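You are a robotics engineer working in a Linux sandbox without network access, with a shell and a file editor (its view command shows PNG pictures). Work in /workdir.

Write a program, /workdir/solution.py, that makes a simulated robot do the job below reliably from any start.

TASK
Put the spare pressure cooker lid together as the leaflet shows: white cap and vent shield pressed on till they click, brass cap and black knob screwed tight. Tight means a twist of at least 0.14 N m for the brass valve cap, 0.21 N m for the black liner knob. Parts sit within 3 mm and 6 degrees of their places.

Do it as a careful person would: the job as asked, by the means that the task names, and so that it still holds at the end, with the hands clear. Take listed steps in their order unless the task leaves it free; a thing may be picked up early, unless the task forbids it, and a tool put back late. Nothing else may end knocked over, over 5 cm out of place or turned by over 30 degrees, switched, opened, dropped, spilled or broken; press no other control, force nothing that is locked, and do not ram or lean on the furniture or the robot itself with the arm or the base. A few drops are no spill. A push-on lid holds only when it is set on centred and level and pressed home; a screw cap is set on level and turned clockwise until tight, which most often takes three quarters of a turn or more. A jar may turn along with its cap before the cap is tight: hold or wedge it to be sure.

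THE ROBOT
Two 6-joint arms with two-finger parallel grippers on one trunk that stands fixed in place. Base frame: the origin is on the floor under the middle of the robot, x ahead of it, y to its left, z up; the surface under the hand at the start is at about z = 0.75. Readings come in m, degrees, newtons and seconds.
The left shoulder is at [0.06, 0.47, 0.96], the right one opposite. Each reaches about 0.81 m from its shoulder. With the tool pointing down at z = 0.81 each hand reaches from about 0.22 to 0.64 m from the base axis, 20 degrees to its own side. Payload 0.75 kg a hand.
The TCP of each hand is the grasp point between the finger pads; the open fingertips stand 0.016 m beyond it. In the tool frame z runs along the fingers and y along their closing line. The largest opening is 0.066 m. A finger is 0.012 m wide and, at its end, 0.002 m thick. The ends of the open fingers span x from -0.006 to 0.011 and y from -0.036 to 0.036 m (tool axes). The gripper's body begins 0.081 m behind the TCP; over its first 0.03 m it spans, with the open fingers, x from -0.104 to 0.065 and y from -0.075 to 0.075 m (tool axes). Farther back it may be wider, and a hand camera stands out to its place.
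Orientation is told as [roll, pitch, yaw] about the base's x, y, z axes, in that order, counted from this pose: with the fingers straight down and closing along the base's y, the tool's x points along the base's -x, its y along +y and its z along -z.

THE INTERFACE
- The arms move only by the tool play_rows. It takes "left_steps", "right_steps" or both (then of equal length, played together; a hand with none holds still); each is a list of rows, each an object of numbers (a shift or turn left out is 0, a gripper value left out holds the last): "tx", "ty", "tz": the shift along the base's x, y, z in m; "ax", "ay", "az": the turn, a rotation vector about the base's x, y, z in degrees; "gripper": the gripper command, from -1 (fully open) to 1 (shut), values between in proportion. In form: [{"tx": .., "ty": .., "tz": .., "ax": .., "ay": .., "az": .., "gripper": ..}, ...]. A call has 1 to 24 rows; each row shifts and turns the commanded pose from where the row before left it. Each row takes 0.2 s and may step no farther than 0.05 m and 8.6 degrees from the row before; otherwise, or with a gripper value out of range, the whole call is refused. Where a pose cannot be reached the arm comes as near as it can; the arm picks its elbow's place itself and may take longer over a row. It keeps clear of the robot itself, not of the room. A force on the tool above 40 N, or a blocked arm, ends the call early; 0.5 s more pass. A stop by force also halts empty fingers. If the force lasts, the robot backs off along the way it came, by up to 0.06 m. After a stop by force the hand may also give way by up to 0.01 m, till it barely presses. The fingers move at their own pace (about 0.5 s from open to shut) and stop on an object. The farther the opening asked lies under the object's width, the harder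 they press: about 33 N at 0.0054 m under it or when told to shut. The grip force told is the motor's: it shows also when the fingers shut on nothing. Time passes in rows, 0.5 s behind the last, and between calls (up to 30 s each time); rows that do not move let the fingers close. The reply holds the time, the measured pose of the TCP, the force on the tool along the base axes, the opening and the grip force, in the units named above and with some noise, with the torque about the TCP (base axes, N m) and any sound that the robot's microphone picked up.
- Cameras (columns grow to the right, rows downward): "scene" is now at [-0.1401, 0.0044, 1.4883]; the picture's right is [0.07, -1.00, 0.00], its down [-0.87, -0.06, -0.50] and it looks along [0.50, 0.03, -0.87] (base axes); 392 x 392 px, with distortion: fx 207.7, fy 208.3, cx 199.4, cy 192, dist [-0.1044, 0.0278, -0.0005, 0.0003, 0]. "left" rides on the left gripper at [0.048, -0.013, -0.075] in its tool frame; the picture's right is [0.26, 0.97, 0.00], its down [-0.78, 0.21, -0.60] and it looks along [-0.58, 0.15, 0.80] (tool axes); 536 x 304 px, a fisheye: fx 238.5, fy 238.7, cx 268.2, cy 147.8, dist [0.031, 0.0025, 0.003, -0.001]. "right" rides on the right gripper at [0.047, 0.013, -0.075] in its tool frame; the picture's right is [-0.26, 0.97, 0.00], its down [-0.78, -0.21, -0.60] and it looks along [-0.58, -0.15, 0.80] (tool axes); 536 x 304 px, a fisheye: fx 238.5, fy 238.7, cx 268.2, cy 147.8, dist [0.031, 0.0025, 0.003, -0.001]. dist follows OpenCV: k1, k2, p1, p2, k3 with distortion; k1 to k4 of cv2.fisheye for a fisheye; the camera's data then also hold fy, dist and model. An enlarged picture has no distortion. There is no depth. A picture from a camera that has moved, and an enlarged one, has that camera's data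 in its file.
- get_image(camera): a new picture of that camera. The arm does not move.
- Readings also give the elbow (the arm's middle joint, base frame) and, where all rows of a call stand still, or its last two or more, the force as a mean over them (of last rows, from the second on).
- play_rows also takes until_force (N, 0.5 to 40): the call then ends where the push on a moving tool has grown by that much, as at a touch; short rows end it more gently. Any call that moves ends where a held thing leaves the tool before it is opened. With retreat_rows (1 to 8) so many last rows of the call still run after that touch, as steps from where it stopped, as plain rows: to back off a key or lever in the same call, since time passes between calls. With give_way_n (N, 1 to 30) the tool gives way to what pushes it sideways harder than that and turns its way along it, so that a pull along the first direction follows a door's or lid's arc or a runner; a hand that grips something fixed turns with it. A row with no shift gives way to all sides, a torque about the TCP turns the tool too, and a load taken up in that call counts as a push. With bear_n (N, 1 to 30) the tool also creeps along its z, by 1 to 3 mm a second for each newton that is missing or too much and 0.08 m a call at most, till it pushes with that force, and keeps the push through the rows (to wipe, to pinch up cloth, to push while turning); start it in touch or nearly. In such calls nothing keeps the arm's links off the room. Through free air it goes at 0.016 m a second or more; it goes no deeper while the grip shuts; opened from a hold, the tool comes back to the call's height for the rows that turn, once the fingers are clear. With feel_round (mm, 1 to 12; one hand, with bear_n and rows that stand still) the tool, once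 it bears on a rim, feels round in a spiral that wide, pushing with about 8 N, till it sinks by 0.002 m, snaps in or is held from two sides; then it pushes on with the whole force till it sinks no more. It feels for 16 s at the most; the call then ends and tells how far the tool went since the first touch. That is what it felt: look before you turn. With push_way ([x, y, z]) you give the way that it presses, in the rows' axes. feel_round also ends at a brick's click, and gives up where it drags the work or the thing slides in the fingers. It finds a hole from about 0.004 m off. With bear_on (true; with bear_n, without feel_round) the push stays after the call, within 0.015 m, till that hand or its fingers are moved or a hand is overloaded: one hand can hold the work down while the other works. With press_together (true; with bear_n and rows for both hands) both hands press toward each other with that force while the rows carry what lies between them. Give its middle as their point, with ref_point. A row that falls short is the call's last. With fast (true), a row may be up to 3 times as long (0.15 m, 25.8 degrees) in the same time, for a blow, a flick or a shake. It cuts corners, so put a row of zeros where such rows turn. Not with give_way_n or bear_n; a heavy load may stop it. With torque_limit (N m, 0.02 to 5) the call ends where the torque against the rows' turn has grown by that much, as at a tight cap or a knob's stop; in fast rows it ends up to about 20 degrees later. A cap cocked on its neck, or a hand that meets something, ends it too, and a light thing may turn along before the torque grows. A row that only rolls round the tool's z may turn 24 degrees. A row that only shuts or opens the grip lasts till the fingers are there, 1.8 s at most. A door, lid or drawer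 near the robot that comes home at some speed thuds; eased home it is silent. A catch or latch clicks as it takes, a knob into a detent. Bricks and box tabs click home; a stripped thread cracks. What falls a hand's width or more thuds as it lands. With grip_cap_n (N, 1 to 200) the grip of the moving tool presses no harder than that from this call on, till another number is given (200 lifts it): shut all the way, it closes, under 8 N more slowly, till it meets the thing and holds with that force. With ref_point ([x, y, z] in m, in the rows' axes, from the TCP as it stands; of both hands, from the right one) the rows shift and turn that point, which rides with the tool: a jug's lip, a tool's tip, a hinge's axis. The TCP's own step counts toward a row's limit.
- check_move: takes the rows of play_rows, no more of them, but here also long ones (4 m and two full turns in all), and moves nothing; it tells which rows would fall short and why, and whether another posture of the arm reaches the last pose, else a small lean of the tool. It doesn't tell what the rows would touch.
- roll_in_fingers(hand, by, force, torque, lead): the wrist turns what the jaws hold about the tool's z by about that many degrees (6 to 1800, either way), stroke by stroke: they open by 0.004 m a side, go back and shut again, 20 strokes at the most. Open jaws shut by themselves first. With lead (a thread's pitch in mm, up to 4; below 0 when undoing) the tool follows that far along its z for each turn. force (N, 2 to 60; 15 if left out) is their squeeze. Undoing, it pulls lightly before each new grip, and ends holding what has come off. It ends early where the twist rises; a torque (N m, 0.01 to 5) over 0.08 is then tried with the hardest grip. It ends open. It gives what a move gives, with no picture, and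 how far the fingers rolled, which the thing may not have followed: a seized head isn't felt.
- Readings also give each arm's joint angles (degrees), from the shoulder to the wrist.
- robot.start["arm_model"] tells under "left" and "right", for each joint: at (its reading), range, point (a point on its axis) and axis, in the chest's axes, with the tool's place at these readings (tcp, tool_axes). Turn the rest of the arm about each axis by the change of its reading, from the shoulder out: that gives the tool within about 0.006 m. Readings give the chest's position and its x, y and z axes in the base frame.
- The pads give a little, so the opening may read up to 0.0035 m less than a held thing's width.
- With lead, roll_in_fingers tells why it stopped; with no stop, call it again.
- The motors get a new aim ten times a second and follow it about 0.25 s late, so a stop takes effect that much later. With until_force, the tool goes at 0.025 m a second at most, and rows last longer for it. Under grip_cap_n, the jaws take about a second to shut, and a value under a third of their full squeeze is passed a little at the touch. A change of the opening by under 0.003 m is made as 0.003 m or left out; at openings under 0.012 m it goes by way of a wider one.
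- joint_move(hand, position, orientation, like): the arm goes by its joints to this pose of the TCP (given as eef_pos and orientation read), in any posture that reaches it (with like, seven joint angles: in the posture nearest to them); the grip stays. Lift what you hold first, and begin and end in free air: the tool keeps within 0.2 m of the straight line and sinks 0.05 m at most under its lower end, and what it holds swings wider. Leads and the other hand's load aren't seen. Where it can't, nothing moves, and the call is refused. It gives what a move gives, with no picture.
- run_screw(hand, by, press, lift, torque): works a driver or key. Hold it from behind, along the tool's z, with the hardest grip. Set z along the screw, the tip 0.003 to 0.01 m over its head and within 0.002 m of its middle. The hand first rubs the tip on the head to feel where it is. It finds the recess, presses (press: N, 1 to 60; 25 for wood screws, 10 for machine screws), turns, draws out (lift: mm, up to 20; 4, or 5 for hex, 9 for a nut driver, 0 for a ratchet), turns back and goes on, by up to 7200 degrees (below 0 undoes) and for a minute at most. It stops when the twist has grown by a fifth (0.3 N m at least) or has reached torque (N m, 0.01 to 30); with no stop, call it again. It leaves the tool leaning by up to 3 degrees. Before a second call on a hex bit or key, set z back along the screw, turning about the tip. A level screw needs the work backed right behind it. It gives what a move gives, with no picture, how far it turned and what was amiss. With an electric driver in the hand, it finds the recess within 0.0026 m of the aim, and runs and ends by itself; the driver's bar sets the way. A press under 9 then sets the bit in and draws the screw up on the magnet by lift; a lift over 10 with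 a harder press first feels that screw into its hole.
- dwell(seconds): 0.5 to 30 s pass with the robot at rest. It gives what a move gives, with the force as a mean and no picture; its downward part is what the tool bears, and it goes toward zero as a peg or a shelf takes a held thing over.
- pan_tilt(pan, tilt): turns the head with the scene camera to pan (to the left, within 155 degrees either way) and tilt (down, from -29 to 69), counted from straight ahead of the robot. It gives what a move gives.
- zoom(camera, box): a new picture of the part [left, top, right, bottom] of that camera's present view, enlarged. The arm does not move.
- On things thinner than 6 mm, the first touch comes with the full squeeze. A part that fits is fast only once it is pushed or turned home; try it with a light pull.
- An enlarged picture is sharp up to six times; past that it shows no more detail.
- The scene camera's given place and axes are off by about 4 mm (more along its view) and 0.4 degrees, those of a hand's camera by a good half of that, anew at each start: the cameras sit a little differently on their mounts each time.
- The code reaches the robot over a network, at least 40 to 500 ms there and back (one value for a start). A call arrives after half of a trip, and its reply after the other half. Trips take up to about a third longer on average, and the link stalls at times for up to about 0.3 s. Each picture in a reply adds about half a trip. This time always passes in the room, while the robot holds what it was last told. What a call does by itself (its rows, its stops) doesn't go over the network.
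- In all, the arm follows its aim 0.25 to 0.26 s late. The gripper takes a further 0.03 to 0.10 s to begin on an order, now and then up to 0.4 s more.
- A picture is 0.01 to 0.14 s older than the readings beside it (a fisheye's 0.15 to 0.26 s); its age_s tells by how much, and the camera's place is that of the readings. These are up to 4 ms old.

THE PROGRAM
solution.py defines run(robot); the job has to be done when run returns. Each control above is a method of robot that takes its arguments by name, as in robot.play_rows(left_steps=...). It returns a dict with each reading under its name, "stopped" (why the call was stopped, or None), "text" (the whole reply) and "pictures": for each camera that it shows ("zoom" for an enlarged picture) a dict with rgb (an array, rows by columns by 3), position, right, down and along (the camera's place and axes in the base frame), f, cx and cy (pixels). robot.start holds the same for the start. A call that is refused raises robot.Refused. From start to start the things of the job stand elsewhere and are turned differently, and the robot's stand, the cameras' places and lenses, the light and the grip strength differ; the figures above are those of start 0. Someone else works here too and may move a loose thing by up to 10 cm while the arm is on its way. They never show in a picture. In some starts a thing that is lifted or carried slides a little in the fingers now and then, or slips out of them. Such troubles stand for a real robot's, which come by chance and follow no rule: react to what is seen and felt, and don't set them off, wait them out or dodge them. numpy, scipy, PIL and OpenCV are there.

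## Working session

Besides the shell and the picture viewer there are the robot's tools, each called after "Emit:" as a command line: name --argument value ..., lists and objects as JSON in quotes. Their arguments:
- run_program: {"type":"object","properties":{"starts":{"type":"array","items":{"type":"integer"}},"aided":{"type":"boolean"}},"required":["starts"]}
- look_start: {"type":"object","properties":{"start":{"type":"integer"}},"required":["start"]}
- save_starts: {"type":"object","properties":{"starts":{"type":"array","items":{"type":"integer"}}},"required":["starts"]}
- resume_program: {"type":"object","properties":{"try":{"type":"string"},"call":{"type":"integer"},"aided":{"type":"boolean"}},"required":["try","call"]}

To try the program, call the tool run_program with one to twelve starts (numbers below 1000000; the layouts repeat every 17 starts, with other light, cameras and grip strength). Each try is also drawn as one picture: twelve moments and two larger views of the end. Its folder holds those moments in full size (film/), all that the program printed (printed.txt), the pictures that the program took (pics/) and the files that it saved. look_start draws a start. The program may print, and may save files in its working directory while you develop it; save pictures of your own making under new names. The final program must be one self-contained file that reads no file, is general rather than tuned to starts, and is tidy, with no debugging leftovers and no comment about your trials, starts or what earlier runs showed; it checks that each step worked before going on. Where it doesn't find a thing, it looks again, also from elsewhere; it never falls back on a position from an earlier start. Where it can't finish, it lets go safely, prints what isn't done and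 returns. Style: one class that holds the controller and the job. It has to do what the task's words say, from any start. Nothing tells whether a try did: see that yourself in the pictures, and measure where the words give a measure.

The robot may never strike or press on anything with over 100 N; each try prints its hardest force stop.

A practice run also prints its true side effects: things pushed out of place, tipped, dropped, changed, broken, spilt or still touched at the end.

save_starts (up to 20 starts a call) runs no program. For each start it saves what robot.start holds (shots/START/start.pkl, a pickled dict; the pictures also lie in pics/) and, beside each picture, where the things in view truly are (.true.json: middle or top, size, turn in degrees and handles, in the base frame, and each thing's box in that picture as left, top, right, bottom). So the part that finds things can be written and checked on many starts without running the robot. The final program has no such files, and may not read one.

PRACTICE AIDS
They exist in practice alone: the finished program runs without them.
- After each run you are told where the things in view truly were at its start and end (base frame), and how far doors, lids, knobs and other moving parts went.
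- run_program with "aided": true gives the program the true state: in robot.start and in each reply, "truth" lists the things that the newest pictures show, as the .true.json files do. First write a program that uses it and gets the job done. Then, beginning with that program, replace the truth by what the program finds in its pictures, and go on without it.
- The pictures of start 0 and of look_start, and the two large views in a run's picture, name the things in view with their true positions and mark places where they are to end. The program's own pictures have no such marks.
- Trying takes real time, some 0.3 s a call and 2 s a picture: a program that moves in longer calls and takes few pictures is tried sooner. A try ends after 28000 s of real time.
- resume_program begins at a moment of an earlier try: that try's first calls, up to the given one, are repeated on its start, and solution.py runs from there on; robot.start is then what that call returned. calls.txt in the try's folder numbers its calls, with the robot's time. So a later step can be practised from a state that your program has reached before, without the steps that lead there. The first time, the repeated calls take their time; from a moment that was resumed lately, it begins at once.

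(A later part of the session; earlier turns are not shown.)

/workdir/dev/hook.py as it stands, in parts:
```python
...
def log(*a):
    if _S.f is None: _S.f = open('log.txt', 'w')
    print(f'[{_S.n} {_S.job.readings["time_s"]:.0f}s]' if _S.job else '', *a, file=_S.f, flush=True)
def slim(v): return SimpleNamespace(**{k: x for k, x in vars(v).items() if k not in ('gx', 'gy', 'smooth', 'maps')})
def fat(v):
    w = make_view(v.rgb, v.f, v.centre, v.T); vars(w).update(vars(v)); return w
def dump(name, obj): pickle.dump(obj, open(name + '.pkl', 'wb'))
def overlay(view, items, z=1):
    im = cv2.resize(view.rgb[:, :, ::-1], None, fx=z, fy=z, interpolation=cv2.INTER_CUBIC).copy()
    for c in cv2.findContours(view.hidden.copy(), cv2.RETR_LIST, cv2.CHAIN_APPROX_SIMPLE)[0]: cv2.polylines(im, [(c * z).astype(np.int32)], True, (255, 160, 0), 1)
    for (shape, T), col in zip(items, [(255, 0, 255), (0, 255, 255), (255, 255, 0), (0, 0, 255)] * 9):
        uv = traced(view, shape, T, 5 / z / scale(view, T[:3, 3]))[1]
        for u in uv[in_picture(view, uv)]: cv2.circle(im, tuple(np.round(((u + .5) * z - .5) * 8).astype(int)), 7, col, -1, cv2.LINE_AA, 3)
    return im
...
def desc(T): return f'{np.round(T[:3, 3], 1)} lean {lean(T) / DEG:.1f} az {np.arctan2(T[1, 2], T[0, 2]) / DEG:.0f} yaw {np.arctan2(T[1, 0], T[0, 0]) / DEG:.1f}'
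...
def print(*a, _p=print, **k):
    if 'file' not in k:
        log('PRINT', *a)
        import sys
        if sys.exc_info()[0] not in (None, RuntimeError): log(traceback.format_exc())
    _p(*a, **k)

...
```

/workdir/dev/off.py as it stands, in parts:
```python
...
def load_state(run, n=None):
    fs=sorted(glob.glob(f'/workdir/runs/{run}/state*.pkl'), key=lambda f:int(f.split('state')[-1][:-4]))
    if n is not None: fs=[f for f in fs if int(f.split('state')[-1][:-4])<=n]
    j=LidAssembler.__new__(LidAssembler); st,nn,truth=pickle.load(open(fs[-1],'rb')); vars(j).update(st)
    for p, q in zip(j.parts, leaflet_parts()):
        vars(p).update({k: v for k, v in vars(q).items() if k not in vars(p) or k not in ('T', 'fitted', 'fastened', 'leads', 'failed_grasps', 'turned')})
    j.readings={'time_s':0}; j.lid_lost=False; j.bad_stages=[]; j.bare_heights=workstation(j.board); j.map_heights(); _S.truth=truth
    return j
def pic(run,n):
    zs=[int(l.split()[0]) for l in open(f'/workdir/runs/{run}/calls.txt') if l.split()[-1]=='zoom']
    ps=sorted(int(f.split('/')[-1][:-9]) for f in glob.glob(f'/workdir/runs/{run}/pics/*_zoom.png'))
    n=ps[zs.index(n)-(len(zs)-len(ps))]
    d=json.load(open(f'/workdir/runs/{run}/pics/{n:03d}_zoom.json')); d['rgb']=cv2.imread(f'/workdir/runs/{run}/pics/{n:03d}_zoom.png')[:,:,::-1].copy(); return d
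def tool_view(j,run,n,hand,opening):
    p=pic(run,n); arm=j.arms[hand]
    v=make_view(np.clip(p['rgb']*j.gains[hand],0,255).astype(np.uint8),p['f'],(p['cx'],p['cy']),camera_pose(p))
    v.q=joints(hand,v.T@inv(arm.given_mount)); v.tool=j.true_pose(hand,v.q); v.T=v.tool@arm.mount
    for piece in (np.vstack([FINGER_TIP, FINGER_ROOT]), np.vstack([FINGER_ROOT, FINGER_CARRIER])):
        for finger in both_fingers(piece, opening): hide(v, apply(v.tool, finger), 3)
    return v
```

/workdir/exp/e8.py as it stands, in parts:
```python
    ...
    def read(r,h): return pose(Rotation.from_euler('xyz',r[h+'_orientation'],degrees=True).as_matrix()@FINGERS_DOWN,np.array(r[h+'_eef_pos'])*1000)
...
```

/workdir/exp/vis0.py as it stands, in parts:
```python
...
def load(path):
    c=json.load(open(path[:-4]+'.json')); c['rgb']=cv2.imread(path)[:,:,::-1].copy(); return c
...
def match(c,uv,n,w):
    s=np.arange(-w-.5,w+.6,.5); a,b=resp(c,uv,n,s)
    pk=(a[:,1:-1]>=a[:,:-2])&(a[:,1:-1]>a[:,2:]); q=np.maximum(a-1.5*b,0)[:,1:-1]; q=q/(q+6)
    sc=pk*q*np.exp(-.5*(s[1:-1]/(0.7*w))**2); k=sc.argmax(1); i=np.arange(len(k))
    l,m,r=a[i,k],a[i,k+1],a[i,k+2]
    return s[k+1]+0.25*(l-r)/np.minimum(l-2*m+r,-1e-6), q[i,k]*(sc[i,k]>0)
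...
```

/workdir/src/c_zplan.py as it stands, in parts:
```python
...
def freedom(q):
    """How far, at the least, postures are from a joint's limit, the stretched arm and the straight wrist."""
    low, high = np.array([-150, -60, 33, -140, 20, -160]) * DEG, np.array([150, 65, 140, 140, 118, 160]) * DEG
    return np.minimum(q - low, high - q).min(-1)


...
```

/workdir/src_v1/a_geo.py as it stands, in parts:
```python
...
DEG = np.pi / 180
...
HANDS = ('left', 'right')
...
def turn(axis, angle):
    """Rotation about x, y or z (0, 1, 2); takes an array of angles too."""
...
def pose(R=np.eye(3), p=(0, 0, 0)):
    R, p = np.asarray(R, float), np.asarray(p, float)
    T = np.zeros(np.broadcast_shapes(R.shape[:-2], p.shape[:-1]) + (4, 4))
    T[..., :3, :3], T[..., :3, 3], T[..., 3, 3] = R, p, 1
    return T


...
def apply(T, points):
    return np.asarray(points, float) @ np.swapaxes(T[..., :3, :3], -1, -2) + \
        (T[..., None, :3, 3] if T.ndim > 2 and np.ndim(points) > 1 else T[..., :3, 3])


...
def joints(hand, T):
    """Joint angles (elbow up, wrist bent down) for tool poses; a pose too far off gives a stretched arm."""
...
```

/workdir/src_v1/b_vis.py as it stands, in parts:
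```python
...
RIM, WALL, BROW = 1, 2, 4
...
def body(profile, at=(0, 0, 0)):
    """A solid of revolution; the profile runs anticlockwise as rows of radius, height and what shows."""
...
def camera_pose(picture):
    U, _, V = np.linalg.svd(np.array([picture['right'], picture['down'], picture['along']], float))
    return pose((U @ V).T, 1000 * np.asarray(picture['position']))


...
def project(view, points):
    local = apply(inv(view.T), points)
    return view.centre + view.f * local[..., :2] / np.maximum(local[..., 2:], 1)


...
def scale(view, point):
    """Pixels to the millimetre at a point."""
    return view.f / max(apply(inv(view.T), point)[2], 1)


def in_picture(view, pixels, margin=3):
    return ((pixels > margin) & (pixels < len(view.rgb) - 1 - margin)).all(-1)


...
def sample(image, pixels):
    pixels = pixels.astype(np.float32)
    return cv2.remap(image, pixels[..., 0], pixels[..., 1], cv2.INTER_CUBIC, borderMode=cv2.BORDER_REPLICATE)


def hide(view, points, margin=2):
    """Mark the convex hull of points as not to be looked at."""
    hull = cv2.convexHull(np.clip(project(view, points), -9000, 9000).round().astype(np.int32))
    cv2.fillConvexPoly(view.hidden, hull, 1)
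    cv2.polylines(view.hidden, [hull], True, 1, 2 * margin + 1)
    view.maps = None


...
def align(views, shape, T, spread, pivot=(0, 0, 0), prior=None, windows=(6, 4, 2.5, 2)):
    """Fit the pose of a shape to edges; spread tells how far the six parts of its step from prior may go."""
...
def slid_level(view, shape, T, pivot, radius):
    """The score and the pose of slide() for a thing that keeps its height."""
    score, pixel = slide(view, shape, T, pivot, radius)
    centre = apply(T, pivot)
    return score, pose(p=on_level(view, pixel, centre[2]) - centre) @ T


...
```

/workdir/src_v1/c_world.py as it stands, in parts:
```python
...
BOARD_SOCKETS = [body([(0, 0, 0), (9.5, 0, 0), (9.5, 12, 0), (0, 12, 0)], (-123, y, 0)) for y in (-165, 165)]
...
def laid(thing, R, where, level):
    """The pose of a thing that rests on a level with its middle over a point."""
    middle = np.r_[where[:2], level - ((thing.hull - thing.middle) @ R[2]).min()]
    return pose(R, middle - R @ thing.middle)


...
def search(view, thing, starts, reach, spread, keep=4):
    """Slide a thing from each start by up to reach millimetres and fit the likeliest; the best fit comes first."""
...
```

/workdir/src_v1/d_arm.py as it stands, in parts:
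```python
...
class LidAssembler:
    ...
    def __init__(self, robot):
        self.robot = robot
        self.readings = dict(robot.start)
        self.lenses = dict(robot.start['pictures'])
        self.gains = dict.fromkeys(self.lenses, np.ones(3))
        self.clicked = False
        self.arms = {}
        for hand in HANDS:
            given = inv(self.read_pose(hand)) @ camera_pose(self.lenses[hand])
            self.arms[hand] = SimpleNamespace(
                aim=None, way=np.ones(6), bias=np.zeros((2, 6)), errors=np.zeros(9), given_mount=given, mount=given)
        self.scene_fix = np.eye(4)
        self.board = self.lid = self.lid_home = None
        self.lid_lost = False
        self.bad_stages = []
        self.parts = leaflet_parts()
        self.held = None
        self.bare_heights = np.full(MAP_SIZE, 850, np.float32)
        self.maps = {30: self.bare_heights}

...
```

```bash
cd /workdir; cat src/g_job.py; cat src/b_vis.py
```

```text
    # Fitting

    def seat(self, part):
        """The pose at which a part is set on, less what it has been screwed down since."""
        return self.lid @ pose(p=part.place + max(part.rest - part.pitch * part.turned / (2 * np.pi), 0) * UP)

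    def line_up(self, seat, height, within):
        """Bring the held part to a height over a pose in the lid's frame, by looking at both."""
        held = self.held
        self.refit_lid(held.hand)
        target = self.lid @ shift(z=height) @ seat @ held.grasp
        if norm(target[:3, 3] - self.true_pose(held.hand)[:3, 3]) > 4:
            self.line(held.hand, target, 3)
        self.settle(held.hand, target, inv(held.grasp)[:3, 3], within)

    def insert(self):
        """Lower the held part into its seat; where it stands on the edge, lift it and try a little to one side."""
        held, part = self.held, self.held.part
        clear, entry = part.clear - part.rest, part.entry - part.rest
        spins = np.zeros(1) if part.keyed else SPINS
        seat = self.carry(self.seat(part) @ pose(turn(2, spins)), clear + 10)
        seat = inv(self.lid) @ seat
        self.line_up(seat, clear + 4, 1.0)
        for side in [(0, 0), (0, 0), (0.9, 0), (-0.9, 0), (0, 0.9), (0, -0.9)]:
            self.check_held()
            self.line_up(shift(*side) @ seat, entry + 2, 0.45)
            for height in np.arange(entry - 1, -7, -2.5):
                reached = self.lower(self.lid @ shift(*side) @ seat, height)
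                if reached > height + 4 or reached < 0.5 and not part.fixing:
                    break
            if reached < min(2.5, entry / 2):
                held.seated = True
                return
            self.line(held.hand, shift(z=entry + 3 - reached) @ self.true_pose(held.hand), 3)
        raise RuntimeError(f'the {part.name} does not go into its seat')

    def regrip(self, part):
        """Grip a part on its seat; one that is screwed, so that the hand has room for a long clockwise stroke."""
        self.map_heights(without=part)
        part.T = self.seat(part)
        pitch, holds = grasps(part)
        costs = self.taking_costs(part, part.T)
        room = np.minimum(np.maximum(1.2 - costs, 0).sum(-1), 16) - 3 * np.abs(pitch) - np.minimum(costs.min(-1), 50)
        side, kind = np.unravel_index((room - 99 * (np.abs(pitch - 25 * DEG) > 26 * DEG)).argmax(), room.shape)
        hand, grasp = HANDS[side], holds[kind, costs[side, kind].argmin()]
        first, last = self.stroke(part, hand, part.T @ grasp) if part.fixing == 'screw' else (0, 0)
        self.reach_for(part, hand, pose(turn(2, first)) @ grasp)
        part.failed_grasps.pop()
        self.held.seated = True
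        return first - last

    def bear_down(self, most, give):
        """Push harder and harder till something clicks, or the hand sinks by more than the part can give."""
        start = T = self.held_pose()
        for push in range(4, most + 1, 2):
            if self.clicked or self.lower(T, 0, push) < -give:
                return
            strayed = np.clip(self.held_pose()[:3, 3] - start[:3, 3], -1, 1)
            T = pose(p=strayed * (-0.8, -0.8, 0)) @ T   # keeps the push straight

    def press(self, part):
        """Press the part till it clicks home: in the fingers, and if they slip, with their tips from above."""
        if not self.clicked:
            if not self.held:
                self.regrip(part)
            self.bear_down(24, 2.5)
        if not self.clicked:
            hand = self.held.hand
            self.let_go()
            self.anchor(hand)
            self.refit_lid(hand, part)
            self.fingers(hand, 0)
            R, top = self.true_pose(hand)[:3, :3], apply(self.seat(part), part.height * UP)
            tool = pose(R, top - min(FINGER_TIP[::2] @ R.T, key=lambda tip: tip[2]))
            for height in (6, 3, 0):
                self.settle(hand, shift(z=height) @ tool, within=1.2)
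            self.held = SimpleNamespace(hand=hand, part=part, grasp=inv(self.seat(part)) @ tool, seated=True)
            self.lower(self.seat(part), -3)
            self.bear_down(30, 6)
        if not self.clicked:
            raise RuntimeError(f'the {part.name} did not click')
        part.fastened = True

    def stroke(self, part, hand, tool, lead=150 * DEG):
        """Where the best clockwise stroke round a part starts, at most lead before a tool pose, and where it ends."""
        angles = np.arange(lead, -151 * DEG, -2.5 * DEG)
        costs = holding_costs(self.maps, part, hand, spun(tool, self.seat(part), angles))
        stretch = np.cumsum(np.isinf(costs))
        passable = np.isfinite(costs) & (stretch == stretch[np.argmin(np.abs(angles) + 9 * np.isinf(costs))])
        worth = np.cumsum(np.where(passable, np.clip(costs.min() + 0.4, 1.1, 2.5) - costs, -99))
        span = angles[:, None] - angles
        allowed = (span >= 0) & (span < STROKE) & ((lead > 0) | (angles == 0))[:, None]
        first, last = np.unravel_index(np.where(allowed, worth - worth[:, None], -1).argmax(), span.shape)
        return angles[first], angles[last]

    def twist(self, part, angle, push):
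        """One quick clockwise stroke, which also draws the lid back if it has strayed; true if the twist rose."""
        hand, axis = self.held.hand, pose(p=self.held_pose()[:3, 3])
        tool, shares = self.true_pose(hand), np.linspace(0, 1, int(angle / (5.4 * DEG)) + 2)[1:]
        strayed = (self.lid[:3, 3] - self.lid_home) * (1, 1, 0)
        back = -unit(strayed) * np.clip(0.5 * (norm(strayed) - 15), 0, 3) * angle / STROKE
        path = pose(p=np.minimum(3 * shares, 1)[:, None] * back) @ spun(tool, axis, -angle * shares)
        stopped = self.follow(hand, path, push, torque_limit=SNUG)
        part.turned -= np.arctan2(*(self.true_pose(hand) @ inv(tool))[1::-1, 0])
        return stopped

    def tighten(self, part, angle, push):
        """Turn on in small steps, over which the fingers may slip; true if the twist passed the part's torque."""
        hand, axis = self.held.hand, pose(p=self.held_pose()[:3, 3])
        tool, felt = self.true_pose(hand), []
        for step in np.arange(5 * DEG, np.clip(angle, 30 * DEG, 52 * DEG), 5 * DEG):
            self.follow(hand, spun(tool, axis, [2.5 * DEG - step, -step]), push)
            felt.append(self.readings[hand + '_moment'][2] - WRIST_FRICTION)
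            if felt[-1] > 1.8 * part.torque:
                break
        self.dbg = felt
        return max(felt) > part.torque

    def wind_back(self, part):
        """Open the fingers, go back round the part and grip it anew; returns the length of the next stroke."""
        grasp = self.held.planned
        self.relax()
        hand = self.open_fingers()
        tool, axis = self.true_pose(hand), pose(p=part.T[:3, 3])
        first, last = self.stroke(part, hand, tool)
        if first - last < STROKE / 2:
            self.line(hand, backed_off(tool, 28), 5)
            self.refit_lid(hand, part, pinned=True)
            return self.regrip(part)
        self.follow(hand, spun(tool, axis, np.linspace(0, first, int(abs(first) / (7 * DEG)) + 2)))
        self.anchor(hand)
        self.refit_lid(hand, part, pinned=True)
        self.map_heights(without=part)
        spin = np.arctan2(*(self.true_pose(hand) @ inv(grasp))[1::-1, 0])
        part.T = pose(turn(2, spin), self.seat(part)[:3, 3])
        self.settle(hand, part.T @ grasp, within=1.3)
        self.grip(part, hand, grasp)
        self.held.seated = True
        return first - last

    def screw(self, part):
        """Turn the part in quick, light strokes till it is snug, then in slow ones till it is twice felt tight."""
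        if self.held:
            self.lower(self.held_pose(), 0, 5)
            self.twist(part, -self.stroke(part, self.held.hand, self.true_pose(self.held.hand), 0)[1], 5)
            self.let_go()
        angle, push, snug, felt_tight = self.regrip(part), 4, False, 0
        for _ in range(45):
            if snug:
                snug = self.tighten(part, angle, push)
                felt_tight += snug
            else:
                snug = self.twist(part, angle, push)
            if felt_tight == 2:
                part.fastened = True
                return
            lid, angle = self.lid, self.wind_back(part)
            if difference(self.lid, lid)[5] < -10 * DEG:   # the lid turned along, so it is held down harder
                push = min(push + 5, 19)
        raise RuntimeError(f'the {part.name} does not get tight')

    def height_over_place(self, part, hand):
        """How far over its place a hand's camera sees a part sit squarely; infinite if it does not."""
        view = self.refit_lid(hand, part)
        place = self.lid @ pose(p=part.place)
        points, tangents = outline(part.shape, apply(inv(place), view.T[:3, 3]), 2 / scale(view, place[:3, 3]))
        seen = ~covered(self.lid_shape() + LID_BULK, points + part.place, apply(inv(self.lid), view.T[:3, 3]))
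        spread = [0.7, 0.7, 4, 2 * DEG, 2 * DEG, 2 * DEG]
        fit = max((align([view], (points[seen], tangents[seen]), shift(z=z) @ place, spread, windows=(4, 3, 2, 2))
                   for z in np.arange(-1.5, 8, 1.5)), key=lambda fit: fit.score)
        off = difference(fit.T, place)
        self.dbg = view, fit, (points[seen], tangents[seen]), off
        square = norm(off[:2]) < 2.8 and norm(off[3:5]) < (1.5 if part.large else 5) * DEG
        return off[2] if square and fit.score * colour_match(view, part, fit.T) > 0.3 else np.inf

    def sits(self, part, slack):
        """Whether a part is seen at its place, or at most slack over it; if not at first, from other sides too."""
        centre, views = apply(self.lid, part.place + part.middle), []
        hand = min(HANDS, key=lambda hand: norm(self.true_pose(hand)[:3, 3] - centre))
        for attempt in range(3):
            if attempt or part.large or norm(self.true_pose(hand)[:3, 3] - centre) > 80:
                self.map_heights()
                hand = self.look_at(centre, 110 if part.large else 70, views)
            if self.height_over_place(part, hand) < slack + 2.2:
                return True
            views.append(SimpleNamespace(T=self.true_pose(hand) @ self.arms[hand].mount))
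        return False

    def recover(self):
        """After a mishap, lift both hands, set down what is still held and look for the lid if it was lost."""
        held = self.held
        for hand in HANDS:
            self.anchor(hand)
            if held and held.hand == hand and (held.seated or self.opening(hand) < held.part.width - 8):
                self.open_fingers()
            if np.abs(self.read_joints(hand) - PARKED[hand]).max() > 5 * DEG:
                self.line(hand, backed_off(self.true_pose(hand), 25), 5)
        if self.held:
            self.set_aside()
        if self.lid_lost:
            self.find_lid(self.overview())
            self.map_heights()
            self.refit_lid(self.look_at(self.lid[:3, 3], 130))

    def fit(self, part):
        """Do one step of the leaflet and see that it is done, trying again as needed."""
        for attempt in range(8):
            try:
                if attempt:
                    self.recover()
                near = attempt and part.T is not None and norm(part.T[:3, 3] - self.seat(part)[:3, 3]) < 45
                if not (near and self.sits(part, part.rest if part.fixing else 0)):
                    part.fastened, part.turned = False, 0.0
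                    self.fetch(part)
                    self.clicked = False
                    self.insert()
                if part.fixing == 'press' and not part.fastened:
                    self.press(part)
                if part.fixing == 'screw' and not part.fastened:
                    self.screw(part)
                if self.held:
                    self.let_go()
                if self.sits(part, 0):
                    part.fitted = True
                    return
                part.fastened &= part.fixing == 'press'
            except Exception as trouble:
                print(f'{part.name}: {trouble}')
        raise RuntimeError(f'the {part.name} could not be fitted')

    def leave(self):
        """Let go of everything safely and draw both hands back."""
        try:
            self.recover()
        except Exception as trouble:
            print(trouble)
        for hand in HANDS:
            try:
                if self.held and self.held.hand == hand:
                    self.let_go()
                self.park(hand)
            except Exception as trouble:
                print(trouble)

    def prepare(self):
        """Survey the work, if need be again with the head turned another way."""
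        for pan, tilt in (0, 48), (6, 54), (-6, 44):
            try:
                return self.survey(pan, tilt)
            except Exception as trouble:
                print(f'survey: {trouble}')
        raise RuntimeError('the work could not be made out')

    def assemble(self):
        """The whole job."""
        try:
            self.prepare()
            for part in self.parts:
                self.fit(part)
        except RuntimeError as trouble:
            print(trouble)
        self.leave()
        missing = [part.name for part in self.loose_parts()]
        print('Not fitted: ' + ', '.join(missing) if missing else 'The lid is put together.')


# Things are modelled as solids of revolution and found by laying their outlines on the edges in a picture.

# At a corner of a profile there shows its circle, the wall that follows it, or the circle where it is the silhouette.
RIM, WALL, BROW = 1, 2, 4
CELL = 0.2


def body(profile, at=(0, 0, 0)):
    """A solid of revolution; the profile runs anticlockwise as rows of radius, height and what shows."""
    profile = np.array(profile, float)
    low = profile[:, 1].min()
    corners = (profile[:, :2] - (0, low)) / CELL + 1
    filled = np.zeros(corners.max(0).astype(int)[::-1] + 3, np.uint8)
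    cv2.fillPoly(filled, [np.round(corners * 16).astype(np.int32)], 1, shift=4)
    filled[:, 0] = filled[:, 1]
    return SimpleNamespace(profile=profile, at=np.array(at, float), low=low,
                           filled=cv2.erode(filled, np.ones((3, 3), np.uint8)) > 0)


def set_at(shape, at):
    return [SimpleNamespace(**{**vars(b), 'at': b.at + at}) for b in shape]


def surface(shape, spacing):
    """Points spread over the bodies, or without a spacing only on the circles at their corners."""
    circles = []
    for b in shape:
        for start, end in zip(b.profile[:, :2], np.roll(b.profile[:, :2], -1, 0)):
            for r, z in np.linspace(start, end, int(norm(end - start) / spacing) + 1 if spacing else 1, endpoint=False):
                count = int(2 * np.pi * r / (spacing or min(r / 4 + 0.1, 12))) + 1
                a = np.linspace(0, 2 * np.pi, count, endpoint=False)
                circles.append(b.at + np.c_[r * np.cos(a), r * np.sin(a), np.full_like(a, z)])
    return np.vstack(circles)


def outline(shape, eye, spacing):
    """Points and tangents of the edges of a list of bodies that are seen from an eye."""
    points, tangents = [], []
    for b in shape:
        e = eye - b.at
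        for k, (r, z, shows) in enumerate(b.profile):
            if int(shows) & (RIM | BROW):
                a = np.linspace(0, 2 * np.pi, int(np.clip(2 * np.pi * r / spacing, 12, 110)), endpoint=False)
                if int(shows) & BROW:
                    facing = [dz * (e[0] * np.cos(a) + e[1] * np.sin(a) - r) - dr * (e[2] - z)
                              for dr, dz in np.diff(b.profile[k - 1:k + 2, :2], axis=0)]
                    a = a[facing[0] * facing[1] < 0]
                points.append(b.at + np.c_[r * np.cos(a), r * np.sin(a), np.full_like(a, z)])
                tangents.append(np.c_[-np.sin(a), np.cos(a), 0 * a])
            if int(shows) & WALL:
                dr, dz = b.profile[k + 1, :2] - (r, z)
                graze = (dz * r - dr * (z - e[2])) / (dz * np.hypot(e[0], e[1]) + 1e-12)
                count = max(int(np.hypot(dr, dz) / spacing), 1)
                for side in (1, -1) if abs(graze) < 1 else ():
                    a = np.arctan2(e[1], e[0]) + side * np.arccos(graze)
                    out = np.array([np.cos(a), np.sin(a), 0])
                    along = dr * out + dz * UP
                    points.append(b.at + r * out + z * UP + (np.arange(count)[:, None] + 0.5) / count * along)
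                    tangents.append(np.tile(unit(along), (count, 1)))
    points, tangents = np.vstack(points), np.vstack(tangents)
    seen = ~covered(shape, points, eye)
    return points[seen], tangents[seen]


def along_lines(lines, shares):
    """Points and tangents at a column of shares along lines, each given by its start and its way."""
    return (np.vstack([start + shares * way for start, way in lines]),
            np.vstack([unit(way) + 0 * shares for _, way in lines]))


def covered(shape, points, eye):
    """Which points have one of the bodies between them and the eye."""
    ray = points[:, None] + unit(eye - points)[:, None] * (0.8 * np.arange(1, 41) ** 1.2)[:, None]
    hit = np.zeros(len(points), bool)
    for b in shape:
        rows, columns = b.filled.shape
        r = np.hypot(ray[..., 0] - b.at[0], ray[..., 1] - b.at[1]) / CELL + 1.5
        z = (ray[..., 2] - b.at[2] - b.low) / CELL + 1.5
        hit |= b.filled[np.clip(z.astype(int), 0, rows - 1), np.minimum(r.astype(int), columns - 1)].any(1)
    return hit


def camera_pose(picture):
    U, _, V = np.linalg.svd(np.array([picture['right'], picture['down'], picture['along']], float))
    return pose((U @ V).T, 1000 * np.asarray(picture['position']))


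def make_view(rgb, f, centre, T):
    """An undistorted picture with its camera and its colour gradients."""
    smooth = cv2.GaussianBlur(np.sqrt(rgb.astype(np.float32) + 8) * 22, (0, 0), 0.8)
    return SimpleNamespace(rgb=rgb, f=f, centre=np.asarray(centre, float), T=T, smooth=smooth, maps=None,
                           gx=cv2.Sobel(smooth, -1, 1, 0, scale=1 / 8), gy=cv2.Sobel(smooth, -1, 0, 1, scale=1 / 8),
                           hidden=np.zeros(rgb.shape[:2], np.uint8))


def shrunk(view, factor):
    if factor > 0.9:
        return view
    size = int(round(len(view.rgb) * factor))
    factor = size / len(view.rgb)
    small = make_view(cv2.resize(view.rgb, (size, size), interpolation=cv2.INTER_AREA), view.f * factor,
                      (view.centre + 0.5) * factor - 0.5, view.T)
    small.hidden = cv2.resize(view.hidden, (size, size), interpolation=cv2.INTER_NEAREST)
    return small


def project(view, points):
    local = apply(inv(view.T), points)
    return view.centre + view.f * local[..., :2] / np.maximum(local[..., 2:], 1)


def sight(view, pixels):
    """Directions in which pixels look."""
    xy = (np.asarray(pixels, float) - view.centre) / view.f
    return unit(np.concatenate([xy, np.ones_like(xy[..., :1])], -1) @ view.T[:3, :3].T)


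def on_level(view, pixels, z):
    way = sight(view, pixels)
    return view.T[:3, 3] + way * (z - view.T[2, 3]) / np.minimum(way[..., 2:], -1e-3)


def scale(view, point):
    """Pixels to the millimetre at a point."""
    return view.f / max(apply(inv(view.T), point)[2], 1)


def in_picture(view, pixels, margin=3):
    return ((pixels > margin) & (pixels < len(view.rgb) - 1 - margin)).all(-1)


def shown(view, pixels):
    ok = in_picture(view, pixels)
    ok[ok] = view.hidden[pixels[ok, 1].astype(int), pixels[ok, 0].astype(int)] == 0
    return ok


def sample(image, pixels):
    pixels = pixels.astype(np.float32)
    return cv2.remap(image, pixels[..., 0], pixels[..., 1], cv2.INTER_CUBIC, borderMode=cv2.BORDER_REPLICATE)


def hide(view, points, margin=2):
    """Mark the convex hull of points as not to be looked at."""
    hull = cv2.convexHull(np.clip(project(view, points), -9000, 9000).round().astype(np.int32))
    cv2.fillConvexPoly(view.hidden, hull, 1)
    cv2.polylines(view.hidden, [hull], True, 1, 2 * margin + 1)
    view.maps = None


def hide_skin(view, points):
    """Mask what a thing covers, given points on it that are under a millimetre apart; its holes stay open."""
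    pixels = project(view, points)
    ok = in_picture(view, pixels, 0)
    if ok.any():
        dots, size = np.zeros_like(view.hidden), int(0.5 * view.f / apply(inv(view.T), points[ok])[:, 2].min()) + 2
        dots[tuple(pixels[ok].round().astype(int).T[::-1])] = 1
        view.hidden |= cv2.dilate(dots, cv2.getStructuringElement(cv2.MORPH_ELLIPSE, (2 * size + 1,) * 2))
        view.maps = None


def traced(view, shape, T, spacing):
    """The outline of a shape (bodies, or fixed points and tangents) at a pose: points, pixels and normals."""
    if isinstance(shape, list):
        shape = outline(shape, apply(inv(T), view.T[:3, 3]), spacing)
    points = apply(T, shape[0])
    pixels = project(view, points)
    along = unit(project(view, points + 0.05 * shape[1] @ T[:3, :3].T) - pixels)
    return points, pixels, np.c_[-along[:, 1], along[:, 0]]


def strength(across, along):
    edge = np.maximum(across - 1.4 * along, 0)
    return edge / (edge + 5)


def nearest_edges(view, pixels, normals, window):
    """Offset along its normal from each pixel to the most fitting edge within a window, and its strength."""
    offsets = np.arange(-window - 0.5, window + 0.6, 0.5)
    line = pixels[:, None] + normals[:, None] * offsets[:, None]
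    gx, gy = sample(view.gx, line), sample(view.gy, line)
    nx, ny = normals[:, 0, None, None], normals[:, 1, None, None]
    across = norm(gx * nx + gy * ny, axis=2)
    peak = (across[:, 1:-1] >= across[:, :-2]) & (across[:, 1:-1] > across[:, 2:])
    good = peak * strength(across, norm(gx * ny - gy * nx, axis=2))[:, 1:-1]
    k, i = (good * np.exp(-(offsets[1:-1] / window) ** 2)).argmax(1), np.arange(len(pixels))
    before, at, after = across[i, k], across[i, k + 1], across[i, k + 2]
    between = 0.25 * (before - after) / np.minimum(before - 2 * at + after, -1e-6)
    return offsets[k + 1] + np.clip(between, -0.5, 0.5), good[i, k]


def align(views, shape, T, spread, pivot=(0, 0, 0), prior=None, windows=(6, 4, 2.5, 2)):
    """Fit the pose of a shape to edges; spread tells how far the six parts of its step from prior may go."""
    prior = T if prior is None else prior
    stiffness = np.diag(np.asarray(spread, float) ** -2.0)
    no_fit = SimpleNamespace(T=T, score=0.0, seen=0.0)
    for window in windows:
        found, total = [], 0
        for view in views:
            centre = apply(T, pivot)
            points, pixels, normals = traced(view, shape, T, 4 / scale(view, centre))
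            ok = shown(view, pixels)
            total += len(ok)
            if ok.sum() > 5:
                points, pixels, normals = points[ok], pixels[ok], normals[ok]
                G = np.stack([((project(view, points + 0.01 * e) - pixels) * normals).sum(1) * 100
                              for e in np.eye(3)], 1)
                found.append((np.c_[G, np.cross(points - centre, G)], *nearest_edges(view, pixels, normals, window)))
        if not found:
            return no_fit
        J, offset, good = (np.concatenate(column) for column in zip(*found))
        off_prior, step = difference(T, prior, pivot), np.zeros(6)
        for _ in range(6):
            weight = 0.5 * good / (1 + ((offset - J @ step) / (0.3 * window)) ** 2) ** 2
            information = J.T @ (J * weight[:, None])
            step = np.linalg.solve(information + stiffness, J.T @ (weight * offset) - stiffness @ off_prior)
        T = moved(T, step, pivot)
    support = good * np.exp(-((offset - J @ step) / 1.2) ** 2)
    return SimpleNamespace(T=T, score=support.mean(), seen=len(good) / total)


def edge_maps(view):
    """For eight directions, how much more edge there is at a pixel than round it."""
    if view.maps is None:
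        view.maps = []
        for c, s in zip(np.cos(np.arange(8) * np.pi / 8), np.sin(np.arange(8) * np.pi / 8)):
            edge = strength(norm(view.gx * c + view.gy * s, axis=2), 0.85 * norm(view.gx * s - view.gy * c, axis=2))
            edge = edge.astype(np.float32) * (view.hidden == 0)
            view.maps.append(cv2.GaussianBlur(edge, (0, 0), 1.2) - 0.7 * cv2.GaussianBlur(edge, (0, 0), 5))
    return view.maps


def slide(view, shape, T, pivot, radius):
    """Slide an outline over the picture by up to radius pixels: its best fit and where the pivot then shows."""
    centre = apply(T, pivot)
    _, pixels, normals = traced(view, shape, T, 2.5 / scale(view, centre))
    directions = np.round(np.arctan2(normals[:, 1], normals[:, 0]) / (np.pi / 8)).astype(int) % 8
    maps, size = edge_maps(view), 2 * radius + 1
    votes = np.zeros((size, size), np.float32)
    for (u, v), k in zip(np.round(pixels).astype(int) - radius, directions):
        patch = maps[k][max(v, 0):max(v + size, 0), max(u, 0):max(u + size, 0)]
        votes[max(-v, 0):max(-v, 0) + patch.shape[0], max(-u, 0):max(-u, 0) + patch.shape[1]] += patch
    v, u = np.unravel_index(votes.argmax(), votes.shape)
    return votes.max() / len(pixels), project(view, centre) + (u - radius, v - radius)


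def slid_level(view, shape, T, pivot, radius):
    """The score and the pose of slide() for a thing that keeps its height."""
    score, pixel = slide(view, shape, T, pivot, radius)
    centre = apply(T, pivot)
    return score, pose(p=on_level(view, pixel, centre[2]) - centre) @ T


def slid_round(view, shape, T, pivot, radius):
    """The score and the pose of slide() for a camera that may be turned."""
    score, pixel = slide(view, shape, T, pivot, radius)
    eye = view.T[:3, 3]
    return score, pose(swing(unit(apply(T, pivot) - eye), sight(view, pixel)), eye) @ pose(p=-eye) @ T
```

```bash
cd /workdir; cat > tmp/t143b.py <<'E'
exec(open('dev/off.py').read())
j=load_state('043_start143')
p=j.parts[0]
v=tool_view(j,'043_start143',118,'left',65.9)
f=search(v,p,[laid(p,turn(1,np.pi),np.array([436.2,-1.1,0]),762)],22,[20,20,4,.1,.1,.1])[0]
print(f.score,desc(f.T), apply(f.T,p.middle))
print('board',desc(j.board),[apply(j.board,b.at) for b in BOARD_SOCKETS])
hide(v,apply(f.T,p.hull),1)
best=[]
for R in (4,4.5,5,5.5,6,7):
  for r in (2,2.5,3):
    for h in (8,10,12,14):
        sh=[body([(r,0,0),(R,0,WALL|RIM),(R,h,RIM),(r,h,RIM)])]
        T=slid_level(v,sh,pose(p=(443,0,f.T[2,3]-24)),np.zeros(3),80)[1]
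        g=align([v],sh,T,[3,3,.3,.01,.01,.01])
        best.append((g.score,R,r,h,g.T,sh))
best.sort(key=lambda b:-b[0])
for b in best[:6]: print(round(b[0],2),b[1:4],b[4][:3,3].round(1))
b=best[0]
im=overlay(v,[(p.shape,f.T),(b[5],b[4])],2)
cv2.imwrite('tmp/m.jpg',im)
E
python3 tmp/t143b.py; grep -n "socket\|SOCKET" -r dev exp tmp/*.py | head; python3 - <<'E'
import json,glob
d=json.load(open(glob.glob('/workdir/shots/*/pics/*scene*.true.json')[0]))
print([ (t['name'],t.get('size')) for t in (d if isinstance(d,list) else d.get('things',d))])
E
```

```text
0.5006161931910144 [436.   -1.5 786.5] lean 178.3 az 50 yaw 180.0 [436.26  -1.23 774.52]
board [ 567.1 -164.8  762. ] lean 0.0 az -117 yaw 0.0 [array([ 444.16, -329.88,  761.97]), array([444.01,   0.12, 761.97])]
0.38 (7, 2.5, 12) [441.7 -19.4 762.5]
0.36 (7, 2, 12) [441.7 -19.5 762.5]
0.34 (7, 3, 12) [441.3 -18.7 762.5]
0.32 (4, 2, 14) [440.6 -15.1 762.5]
0.31 (7, 2.5, 14) [442.  -15.7 762.5]
0.3 (4, 2.5, 14) [440.6 -15.  762.5]
tmp/before_tidy.py:419:BOARD_SOCKETS = [body([(0, 0, 0), (9.5, 0, 0), (9.5, 12, 0), (0, 12, 0)], (-123, y, 0)) for y in (-165, 165)]
tmp/before_tidy.py:617:    return heaped(heights.astype(np.float32), apply(board, surface(BOARD_SOCKETS, 0.8)))
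tmp/before_tidy.py:1161:            for b in BOARD_SOCKETS:
tmp/t143b.py:7:print('board',desc(j.board),[apply(j.board,b.at) for b in BOARD_SOCKETS])
[('red float', [0.012, 0.012, 0.024]), ('safety valve plunger', [0.01, 0.01, 0.026]), ('blue sealing ring', [0.208, 0.208, 0.02]), ('aluminum liner plate', [0.17, 0.17, 0.018]), ('white float cap', [0.02, 0.02, 0.015]), ('brass valve cap', [0.027, 0.027, 0.029]), ('vent shield', [0.026, 0.026, 0.025]), ('black liner knob', [0.032, 0.032, 0.021]), ('spare cooker lid', [0.224, 0.224, 0.071]), ('green prep board', [0.84, 0.34, 0.024])]
```

View /workdir/tmp/m.jpg

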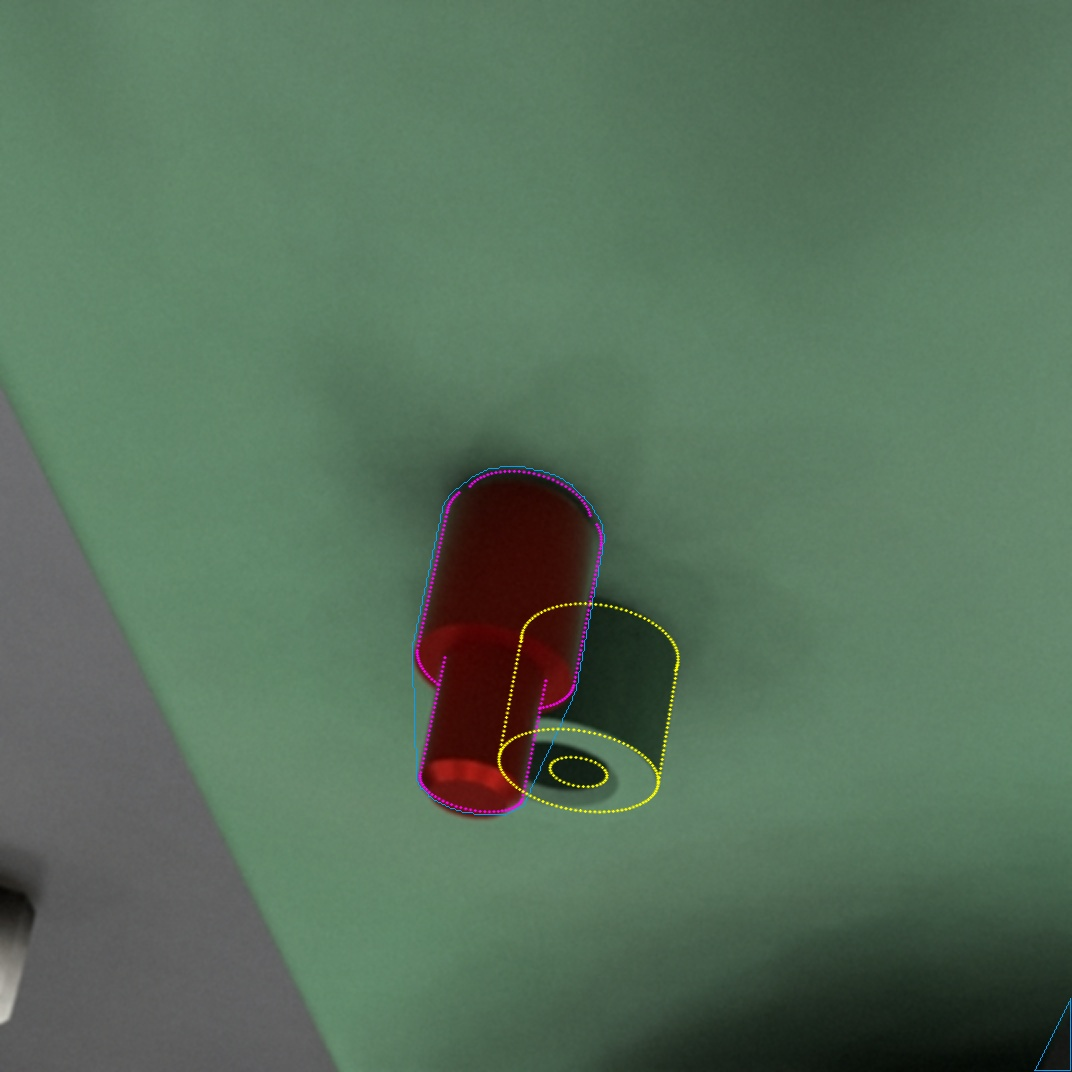

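```bash
cd /workdir; cat > tmp/t143c.py <<'E'
exec(open('dev/off.py').read())
import os
for run in sorted(glob.glob('runs/04[13]_*')):
    fs=sorted(glob.glob(run+'/state*.pkl'), key=lambda f:int(f.split('state')[-1][:-4]))
    if not fs: continue
    st,nn,truth=pickle.load(open(fs[0],'rb'))
    b=truth.get('green prep board'); l=truth.get('spare cooker lid')
    print(run, st['board'][:3,3].round(1), round(np.arctan2(st['board'][1,0],st['board'][0,0])/DEG,1), b and (b['centre'], b['yaw']), l and l['centre'])
print(b)
E
python3 tmp/t143c.py; ls shots | head -40
```

```text
runs/041_start119 [565.6  31.8 762. ] -0.4 ([0.563, 0.03, 0.762], -90.0) [0.538, 0.03, 0.797]
runs/041_start120 [566.6 -72.9 761.9] -0.0 ([0.563, -0.07, 0.762], -90.0) [0.538, -0.07, 0.797]
runs/041_start121 [568.3  31.4 761.8] -0.3 ([0.563, 0.03, 0.762], -90.0) [0.538, 0.03, 0.797]
runs/041_start122 [564.6 -13.5 761.8] -0.5 ([0.563, -0.02, 0.762], -90.0) [0.538, -0.02, 0.797]
runs/041_start126 [ 565.  -168.5  761.7] 0.2 ([0.563, -0.17, 0.762], -90.0) [0.538, -0.17, 0.797]
runs/041_start127 [566.2 -67.1 761.9] -0.2 ([0.563, -0.07, 0.762], -90.0) [0.538, -0.07, 0.797]
runs/041_start128 [559.6  37.3 761.8] -0.1 ([0.563, 0.03, 0.762], -90.0) [0.538, 0.03, 0.797]
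runs/041_start129 [563.4  34.3 761.8] 0.5 ([0.563, 0.03, 0.762], -90.0) [0.538, 0.03, 0.797]
runs/041_start132 [561.7  33.  761.9] 0.0 ([0.563, 0.03, 0.762], -90.0) [0.538, 0.03, 0.797]
runs/041_start133 [561.  -67.6 761.9] -0.0 ([0.563, -0.07, 0.762], -90.0) [0.538, -0.07, 0.797]
runs/041_start134 [568.8  24.7 761.9] -0.3 ([0.563, 0.03, 0.762], -90.0) [0.538, 0.03, 0.797]
runs/041_start135 [572.1 -68.4 761.9] 0.0 ([0.563, -0.07, 0.762], -90.0) [0.538, -0.07, 0.797]
runs/043_start1003 [567.5  32.7 761.9] 0.1 ([0.563, 0.03, 0.762], -90.0) [0.538, 0.03, 0.797]
runs/043_start1005 [570.5  31.1 761.9] -0.0 ([0.563, 0.03, 0.762], -90.0) [0.538, 0.03, 0.797]
runs/043_start1006 [563.9 -13.2 761.9] 0.1 ([0.563, -0.02, 0.762], -90.0) [0.538, -0.02, 0.797]
runs/043_start138 [567.9  32.1 761.9] -0.3 ([0.563, 0.03, 0.762], -90.0) [0.538, 0.03, 0.797]
runs/043_start139 [564.7 -11.5 761.9] 0.3 ([0.563, -0.02, 0.762], -90.0) [0.538, -0.02, 0.797]
runs/043_start140 [609.   83.3 761.8] 0.0 ([0.613, 0.08, 0.762], -90.0) [0.588, 0.08, 0.797]
runs/043_start143 [ 567.1 -164.8  762. ] 0.0 ([0.563, -0.17, 0.762], -90.0) [0.538, -0.17, 0.797]
runs/043_start145 [560.8  36.  761.9] 0.0 ([0.563, 0.03, 0.762], -90.0) [0.538, 0.03, 0.797]
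runs/043_start146 [566.5  28.9 761.9] 0.2 ([0.563, 0.03, 0.762], -90.0) [0.538, 0.03, 0.797]
runs/043_start148 [564.4 -25.3 761.9] 0.4 ([0.563, -0.02, 0.762], -90.0) [0.538, -0.02, 0.797]
runs/043_start150 [560.7 -63.4 761.9] 0.1 ([0.563, -0.07, 0.762], -90.0) [0.538, -0.07, 0.797]
runs/043_start151 [568.2  20.7 761.7] 0.0 ([0.563, 0.03, 0.762], -90.0) [0.538, 0.03, 0.797]
{'name': 'green prep board', 'centre': [0.563, 0.03, 0.762], 'size': [0.84, 0.34, 0.024], 'yaw': -90.0, 'tilt': 0, 'foot_top_z': [0.75, 0.774], 'n': 81}
0
1
10
11
12
13
14
15
16
2
3
4
5
6
7
8
9
```

```bash
cd /workdir; cat > tmp/sock.py <<'E'
exec(open('dev/off.py').read())
rows=[]
seen=set()
for run in sorted(glob.glob('runs/04[013]_*'))[::-1]:
    s=int(run.split('start')[1])
    if s%17 in seen: continue
    fs=sorted(glob.glob(run+'/state*.pkl'), key=lambda f:int(f.split('state')[-1][:-4]))
    if not fs: continue
    st,nn,truth=pickle.load(open(fs[0],'rb'))
    if 'green prep board' not in truth: continue
    seen.add(s%17)
    c=np.array(truth['green prep board']['centre'])*1000
    tiles=[]
    for sy in (1,-1):
        best=None
        for f in sorted(glob.glob(run+'/pics/*_zoom.json'))[:30]:
            d=json.load(open(f))
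            if d['position'][2]<1.4: continue
            d['rgb']=cv2.imread(f[:-4]+'png')
            v=SimpleNamespace(rgb=d['rgb'],f=d['f'],centre=np.array([d['cx'],d['cy']]),T=st['scene_fix']@camera_pose(d))
            X,Y=np.meshgrid(np.arange(40,-40,-.5),np.arange(40,-40,-.5),indexing='ij')
            P=np.dstack([c[0]-123+X,c[1]+165*sy+Y,0*X+774])
            px=project(v,P)
            if in_picture(v,px[80,80][None],15)[0] and (best is None or v.f>best[0]): best=(v.f,sample(v.rgb,px))
        t=best[1].copy() if best else np.zeros((160,160,3),np.uint8)
        t=np.clip(t*1.3,0,255).astype(np.uint8)
        cv2.circle(t,(80,80),19,(0,255,255),1); cv2.putText(t,f'{s%17} {sy}',(2,14),0,.5,(255,255,255),1)
        tiles.append(t)
    rows.append((s%17,np.hstack(tiles)))
rows=[r for _,r in sorted(rows,key=lambda r:r[0])]
while len(rows)%4: rows.append(0*rows[0])
cv2.imwrite('tmp/m.jpg',np.vstack([np.hstack(rows[i:i+4]) for i in range(0,len(rows),4)]))
E
python3 tmp/sock.py
```

```text
(no output)
```

View /workdir/tmp/m.jpg

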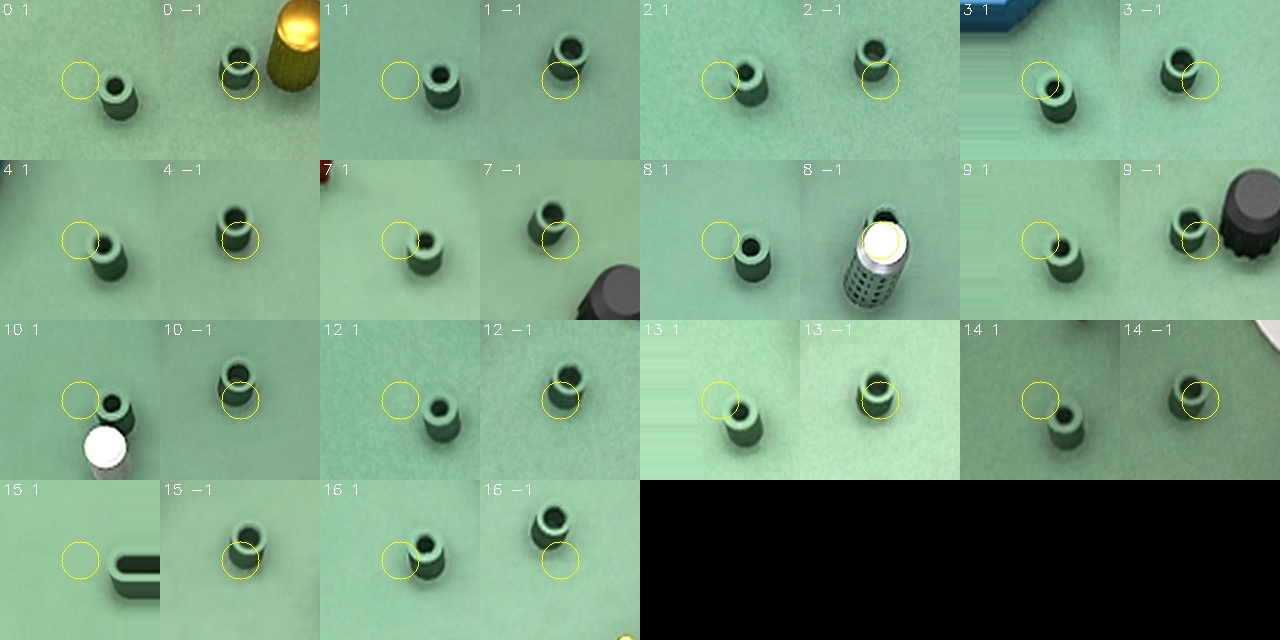

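```bash
cd /workdir; cat > tmp/sock2.py <<'E'
exec(open('dev/off.py').read())
import re
from multiprocessing import Pool
AT=[(-125,150),(-110,-165)]
def one(run):
    out=[]
    r=run.split('/')[1]
    fs=sorted(glob.glob(run+'/state*.pkl'), key=lambda f:int(f.split('state')[-1][:-4]))
    if not fs: return out
    n0=int(fs[0].split('state')[-1][:-4])
    j=load_state(r,n0)
    if 'green prep board' not in _S.truth: return out
    c=np.array(_S.truth['green prep board']['centre'])*1000
    for l in open(run+'/log.txt'):
        m=re.match(r'\[(\d+) .*\] inspect (.*?) True \[(.*?)\].*truth \[(.*?)\]',l)
        if not m or int(m[1])>n0: continue
        at=np.array(m[3].split(),float); tr_=np.array(m[4].split(),float)
        for k,a in enumerate(AT):
            s=c+np.r_[a,0]
            if norm(s[:2]-at[:2])<45:
                p=pic(r,int(m[1]))
                hand=min(HANDS,key=lambda h: -freedom(joints(h,camera_pose(p)@inv(j.arms[h].given_mount))) if np.isfinite(joints(h,camera_pose(p)@inv(j.arms[h].given_mount))).all() else 9)
                best=None
                for hand in HANDS:
                    try: v=tool_view(j,r,int(m[1]),hand,65.9)
                    except Exception: continue
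                    if not np.isfinite(v.T).all(): continue
                    d=norm(project(v,at)-len(v.rgb)/2)
                    if best is None or d<best[0]: best=(d,v)
                out.append((r,int(m[1]),m[2],k,at-tr_,s,slim(best[1])))
    return out
res=sum(Pool(4).map(one,sorted(glob.glob('runs/04[013]_*'))),[])
print(len(res),[(r[0],r[2],r[3]) for r in res])
pickle.dump(res,open('tmp/sock.pkl','wb'))
E
grep -m2 inspect runs/043_start143/log.txt; python3 tmp/sock2.py
```

```text
[64 149s] inspect brass cap True [ 402.9 -504.8  777.3] lean 0.4 (truth [ 400. -506.  776.] tilt 0 yaw 86.0 @64)
[69 163s] inspect black knob True [ 408.1 -362.8  773.2] lean 0.1 (truth [ 406. -366.  772.] tilt 0 yaw 168.0 @69)
7 [('041_start119', 'brass cap', 1), ('041_start127', 'vent shield', 1), ('041_start128', 'black knob', 1), ('041_start129', 'white cap', 0), ('043_start1003', 'brass cap', 1), ('043_start145', 'black knob', 1), ('043_start146', 'white cap', 0)]
```

```bash
cd /workdir; cat > tmp/sock3.py <<'E'
exec(open('dev/off.py').read())
res=pickle.load(open('tmp/sock.pkl','rb'))
ims=[]
for r,n,name,k,err,s,v in res:
    v=fat(v); best=[]
    j=load_state(r,0+int(sorted(glob.glob(f'runs/{r}/state*.pkl'), key=lambda f:int(f.split('state')[-1][:-4]))[0].split('state')[-1][:-4]))
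    p=next(p for p in j.parts if p.name==name); hide(v,apply(p.T,p.hull),1)
    for R in (7.5,8,8.5,9):
      for q in (4.2,4.6,5.2,5.6):
        sh=[body([(q,0,0),(R,0,WALL|RIM),(R,12,RIM),(q,12,RIM)])]
        T=slid_level(v,sh,pose(p=s+err),np.zeros(3),int(14*scale(v,s)))[1]
        g=align([v],sh,T,[3,3,1,.01,.01,.01])
        best.append((g.score,R,q,g.T,sh,g.seen))
    best.sort(key=lambda b:-b[0])
    print(r,name,k,[(round(float(b[0]),2),b[1],b[2]) for b in best[:3]],round(best[0][5],2),(best[0][3][:3,3]-err-s).round(1))
    ims.append(cv2.resize(overlay(v,[(best[0][4],best[0][3])]),(400,400)))
ims.append(0*ims[0])
cv2.imwrite('tmp/m.jpg',np.vstack([np.hstack(ims[:4]),np.hstack(ims[4:8])]))
E
python3 tmp/sock3.py
```

```text
041_start119 brass cap 1 [(0.56, 7.5, 5.6), (0.48, 7.5, 5.2), (0.42, 8, 5.6)] 0.28 [-0.  -3.6 -0.1]
041_start127 vent shield 1 [(0.43, 7.5, 4.2), (0.43, 8.5, 4.6), (0.41, 7.5, 5.2)] 0.46 [-2.3  2.6  0. ]
041_start128 black knob 1 [(0.46, 9, 4.6), (0.45, 9, 4.2), (0.42, 8.5, 5.2)] 0.76 [-0.2 -2.  -0.6]
041_start129 white cap 0 [(0.64, 9, 5.6), (0.56, 9, 5.2), (0.56, 9, 4.2)] 1.0 [ 0.2  0.5 -0.5]
043_start1003 brass cap 1 [(0.54, 7.5, 5.6), (0.46, 7.5, 4.2), (0.43, 8.5, 5.2)] 0.33 [-0.1 -3.5 -0.1]
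043_start145 black knob 1 [(0.41, 8.5, 5.2), (0.4, 9, 4.6), (0.39, 8, 5.2)] 0.75 [-0.5 -3.9  0.3]
043_start146 white cap 0 [(0.63, 9, 5.6), (0.57, 9, 5.2), (0.56, 9, 4.2)] 1.0 [ 0.2  0.2 -0.2]
```

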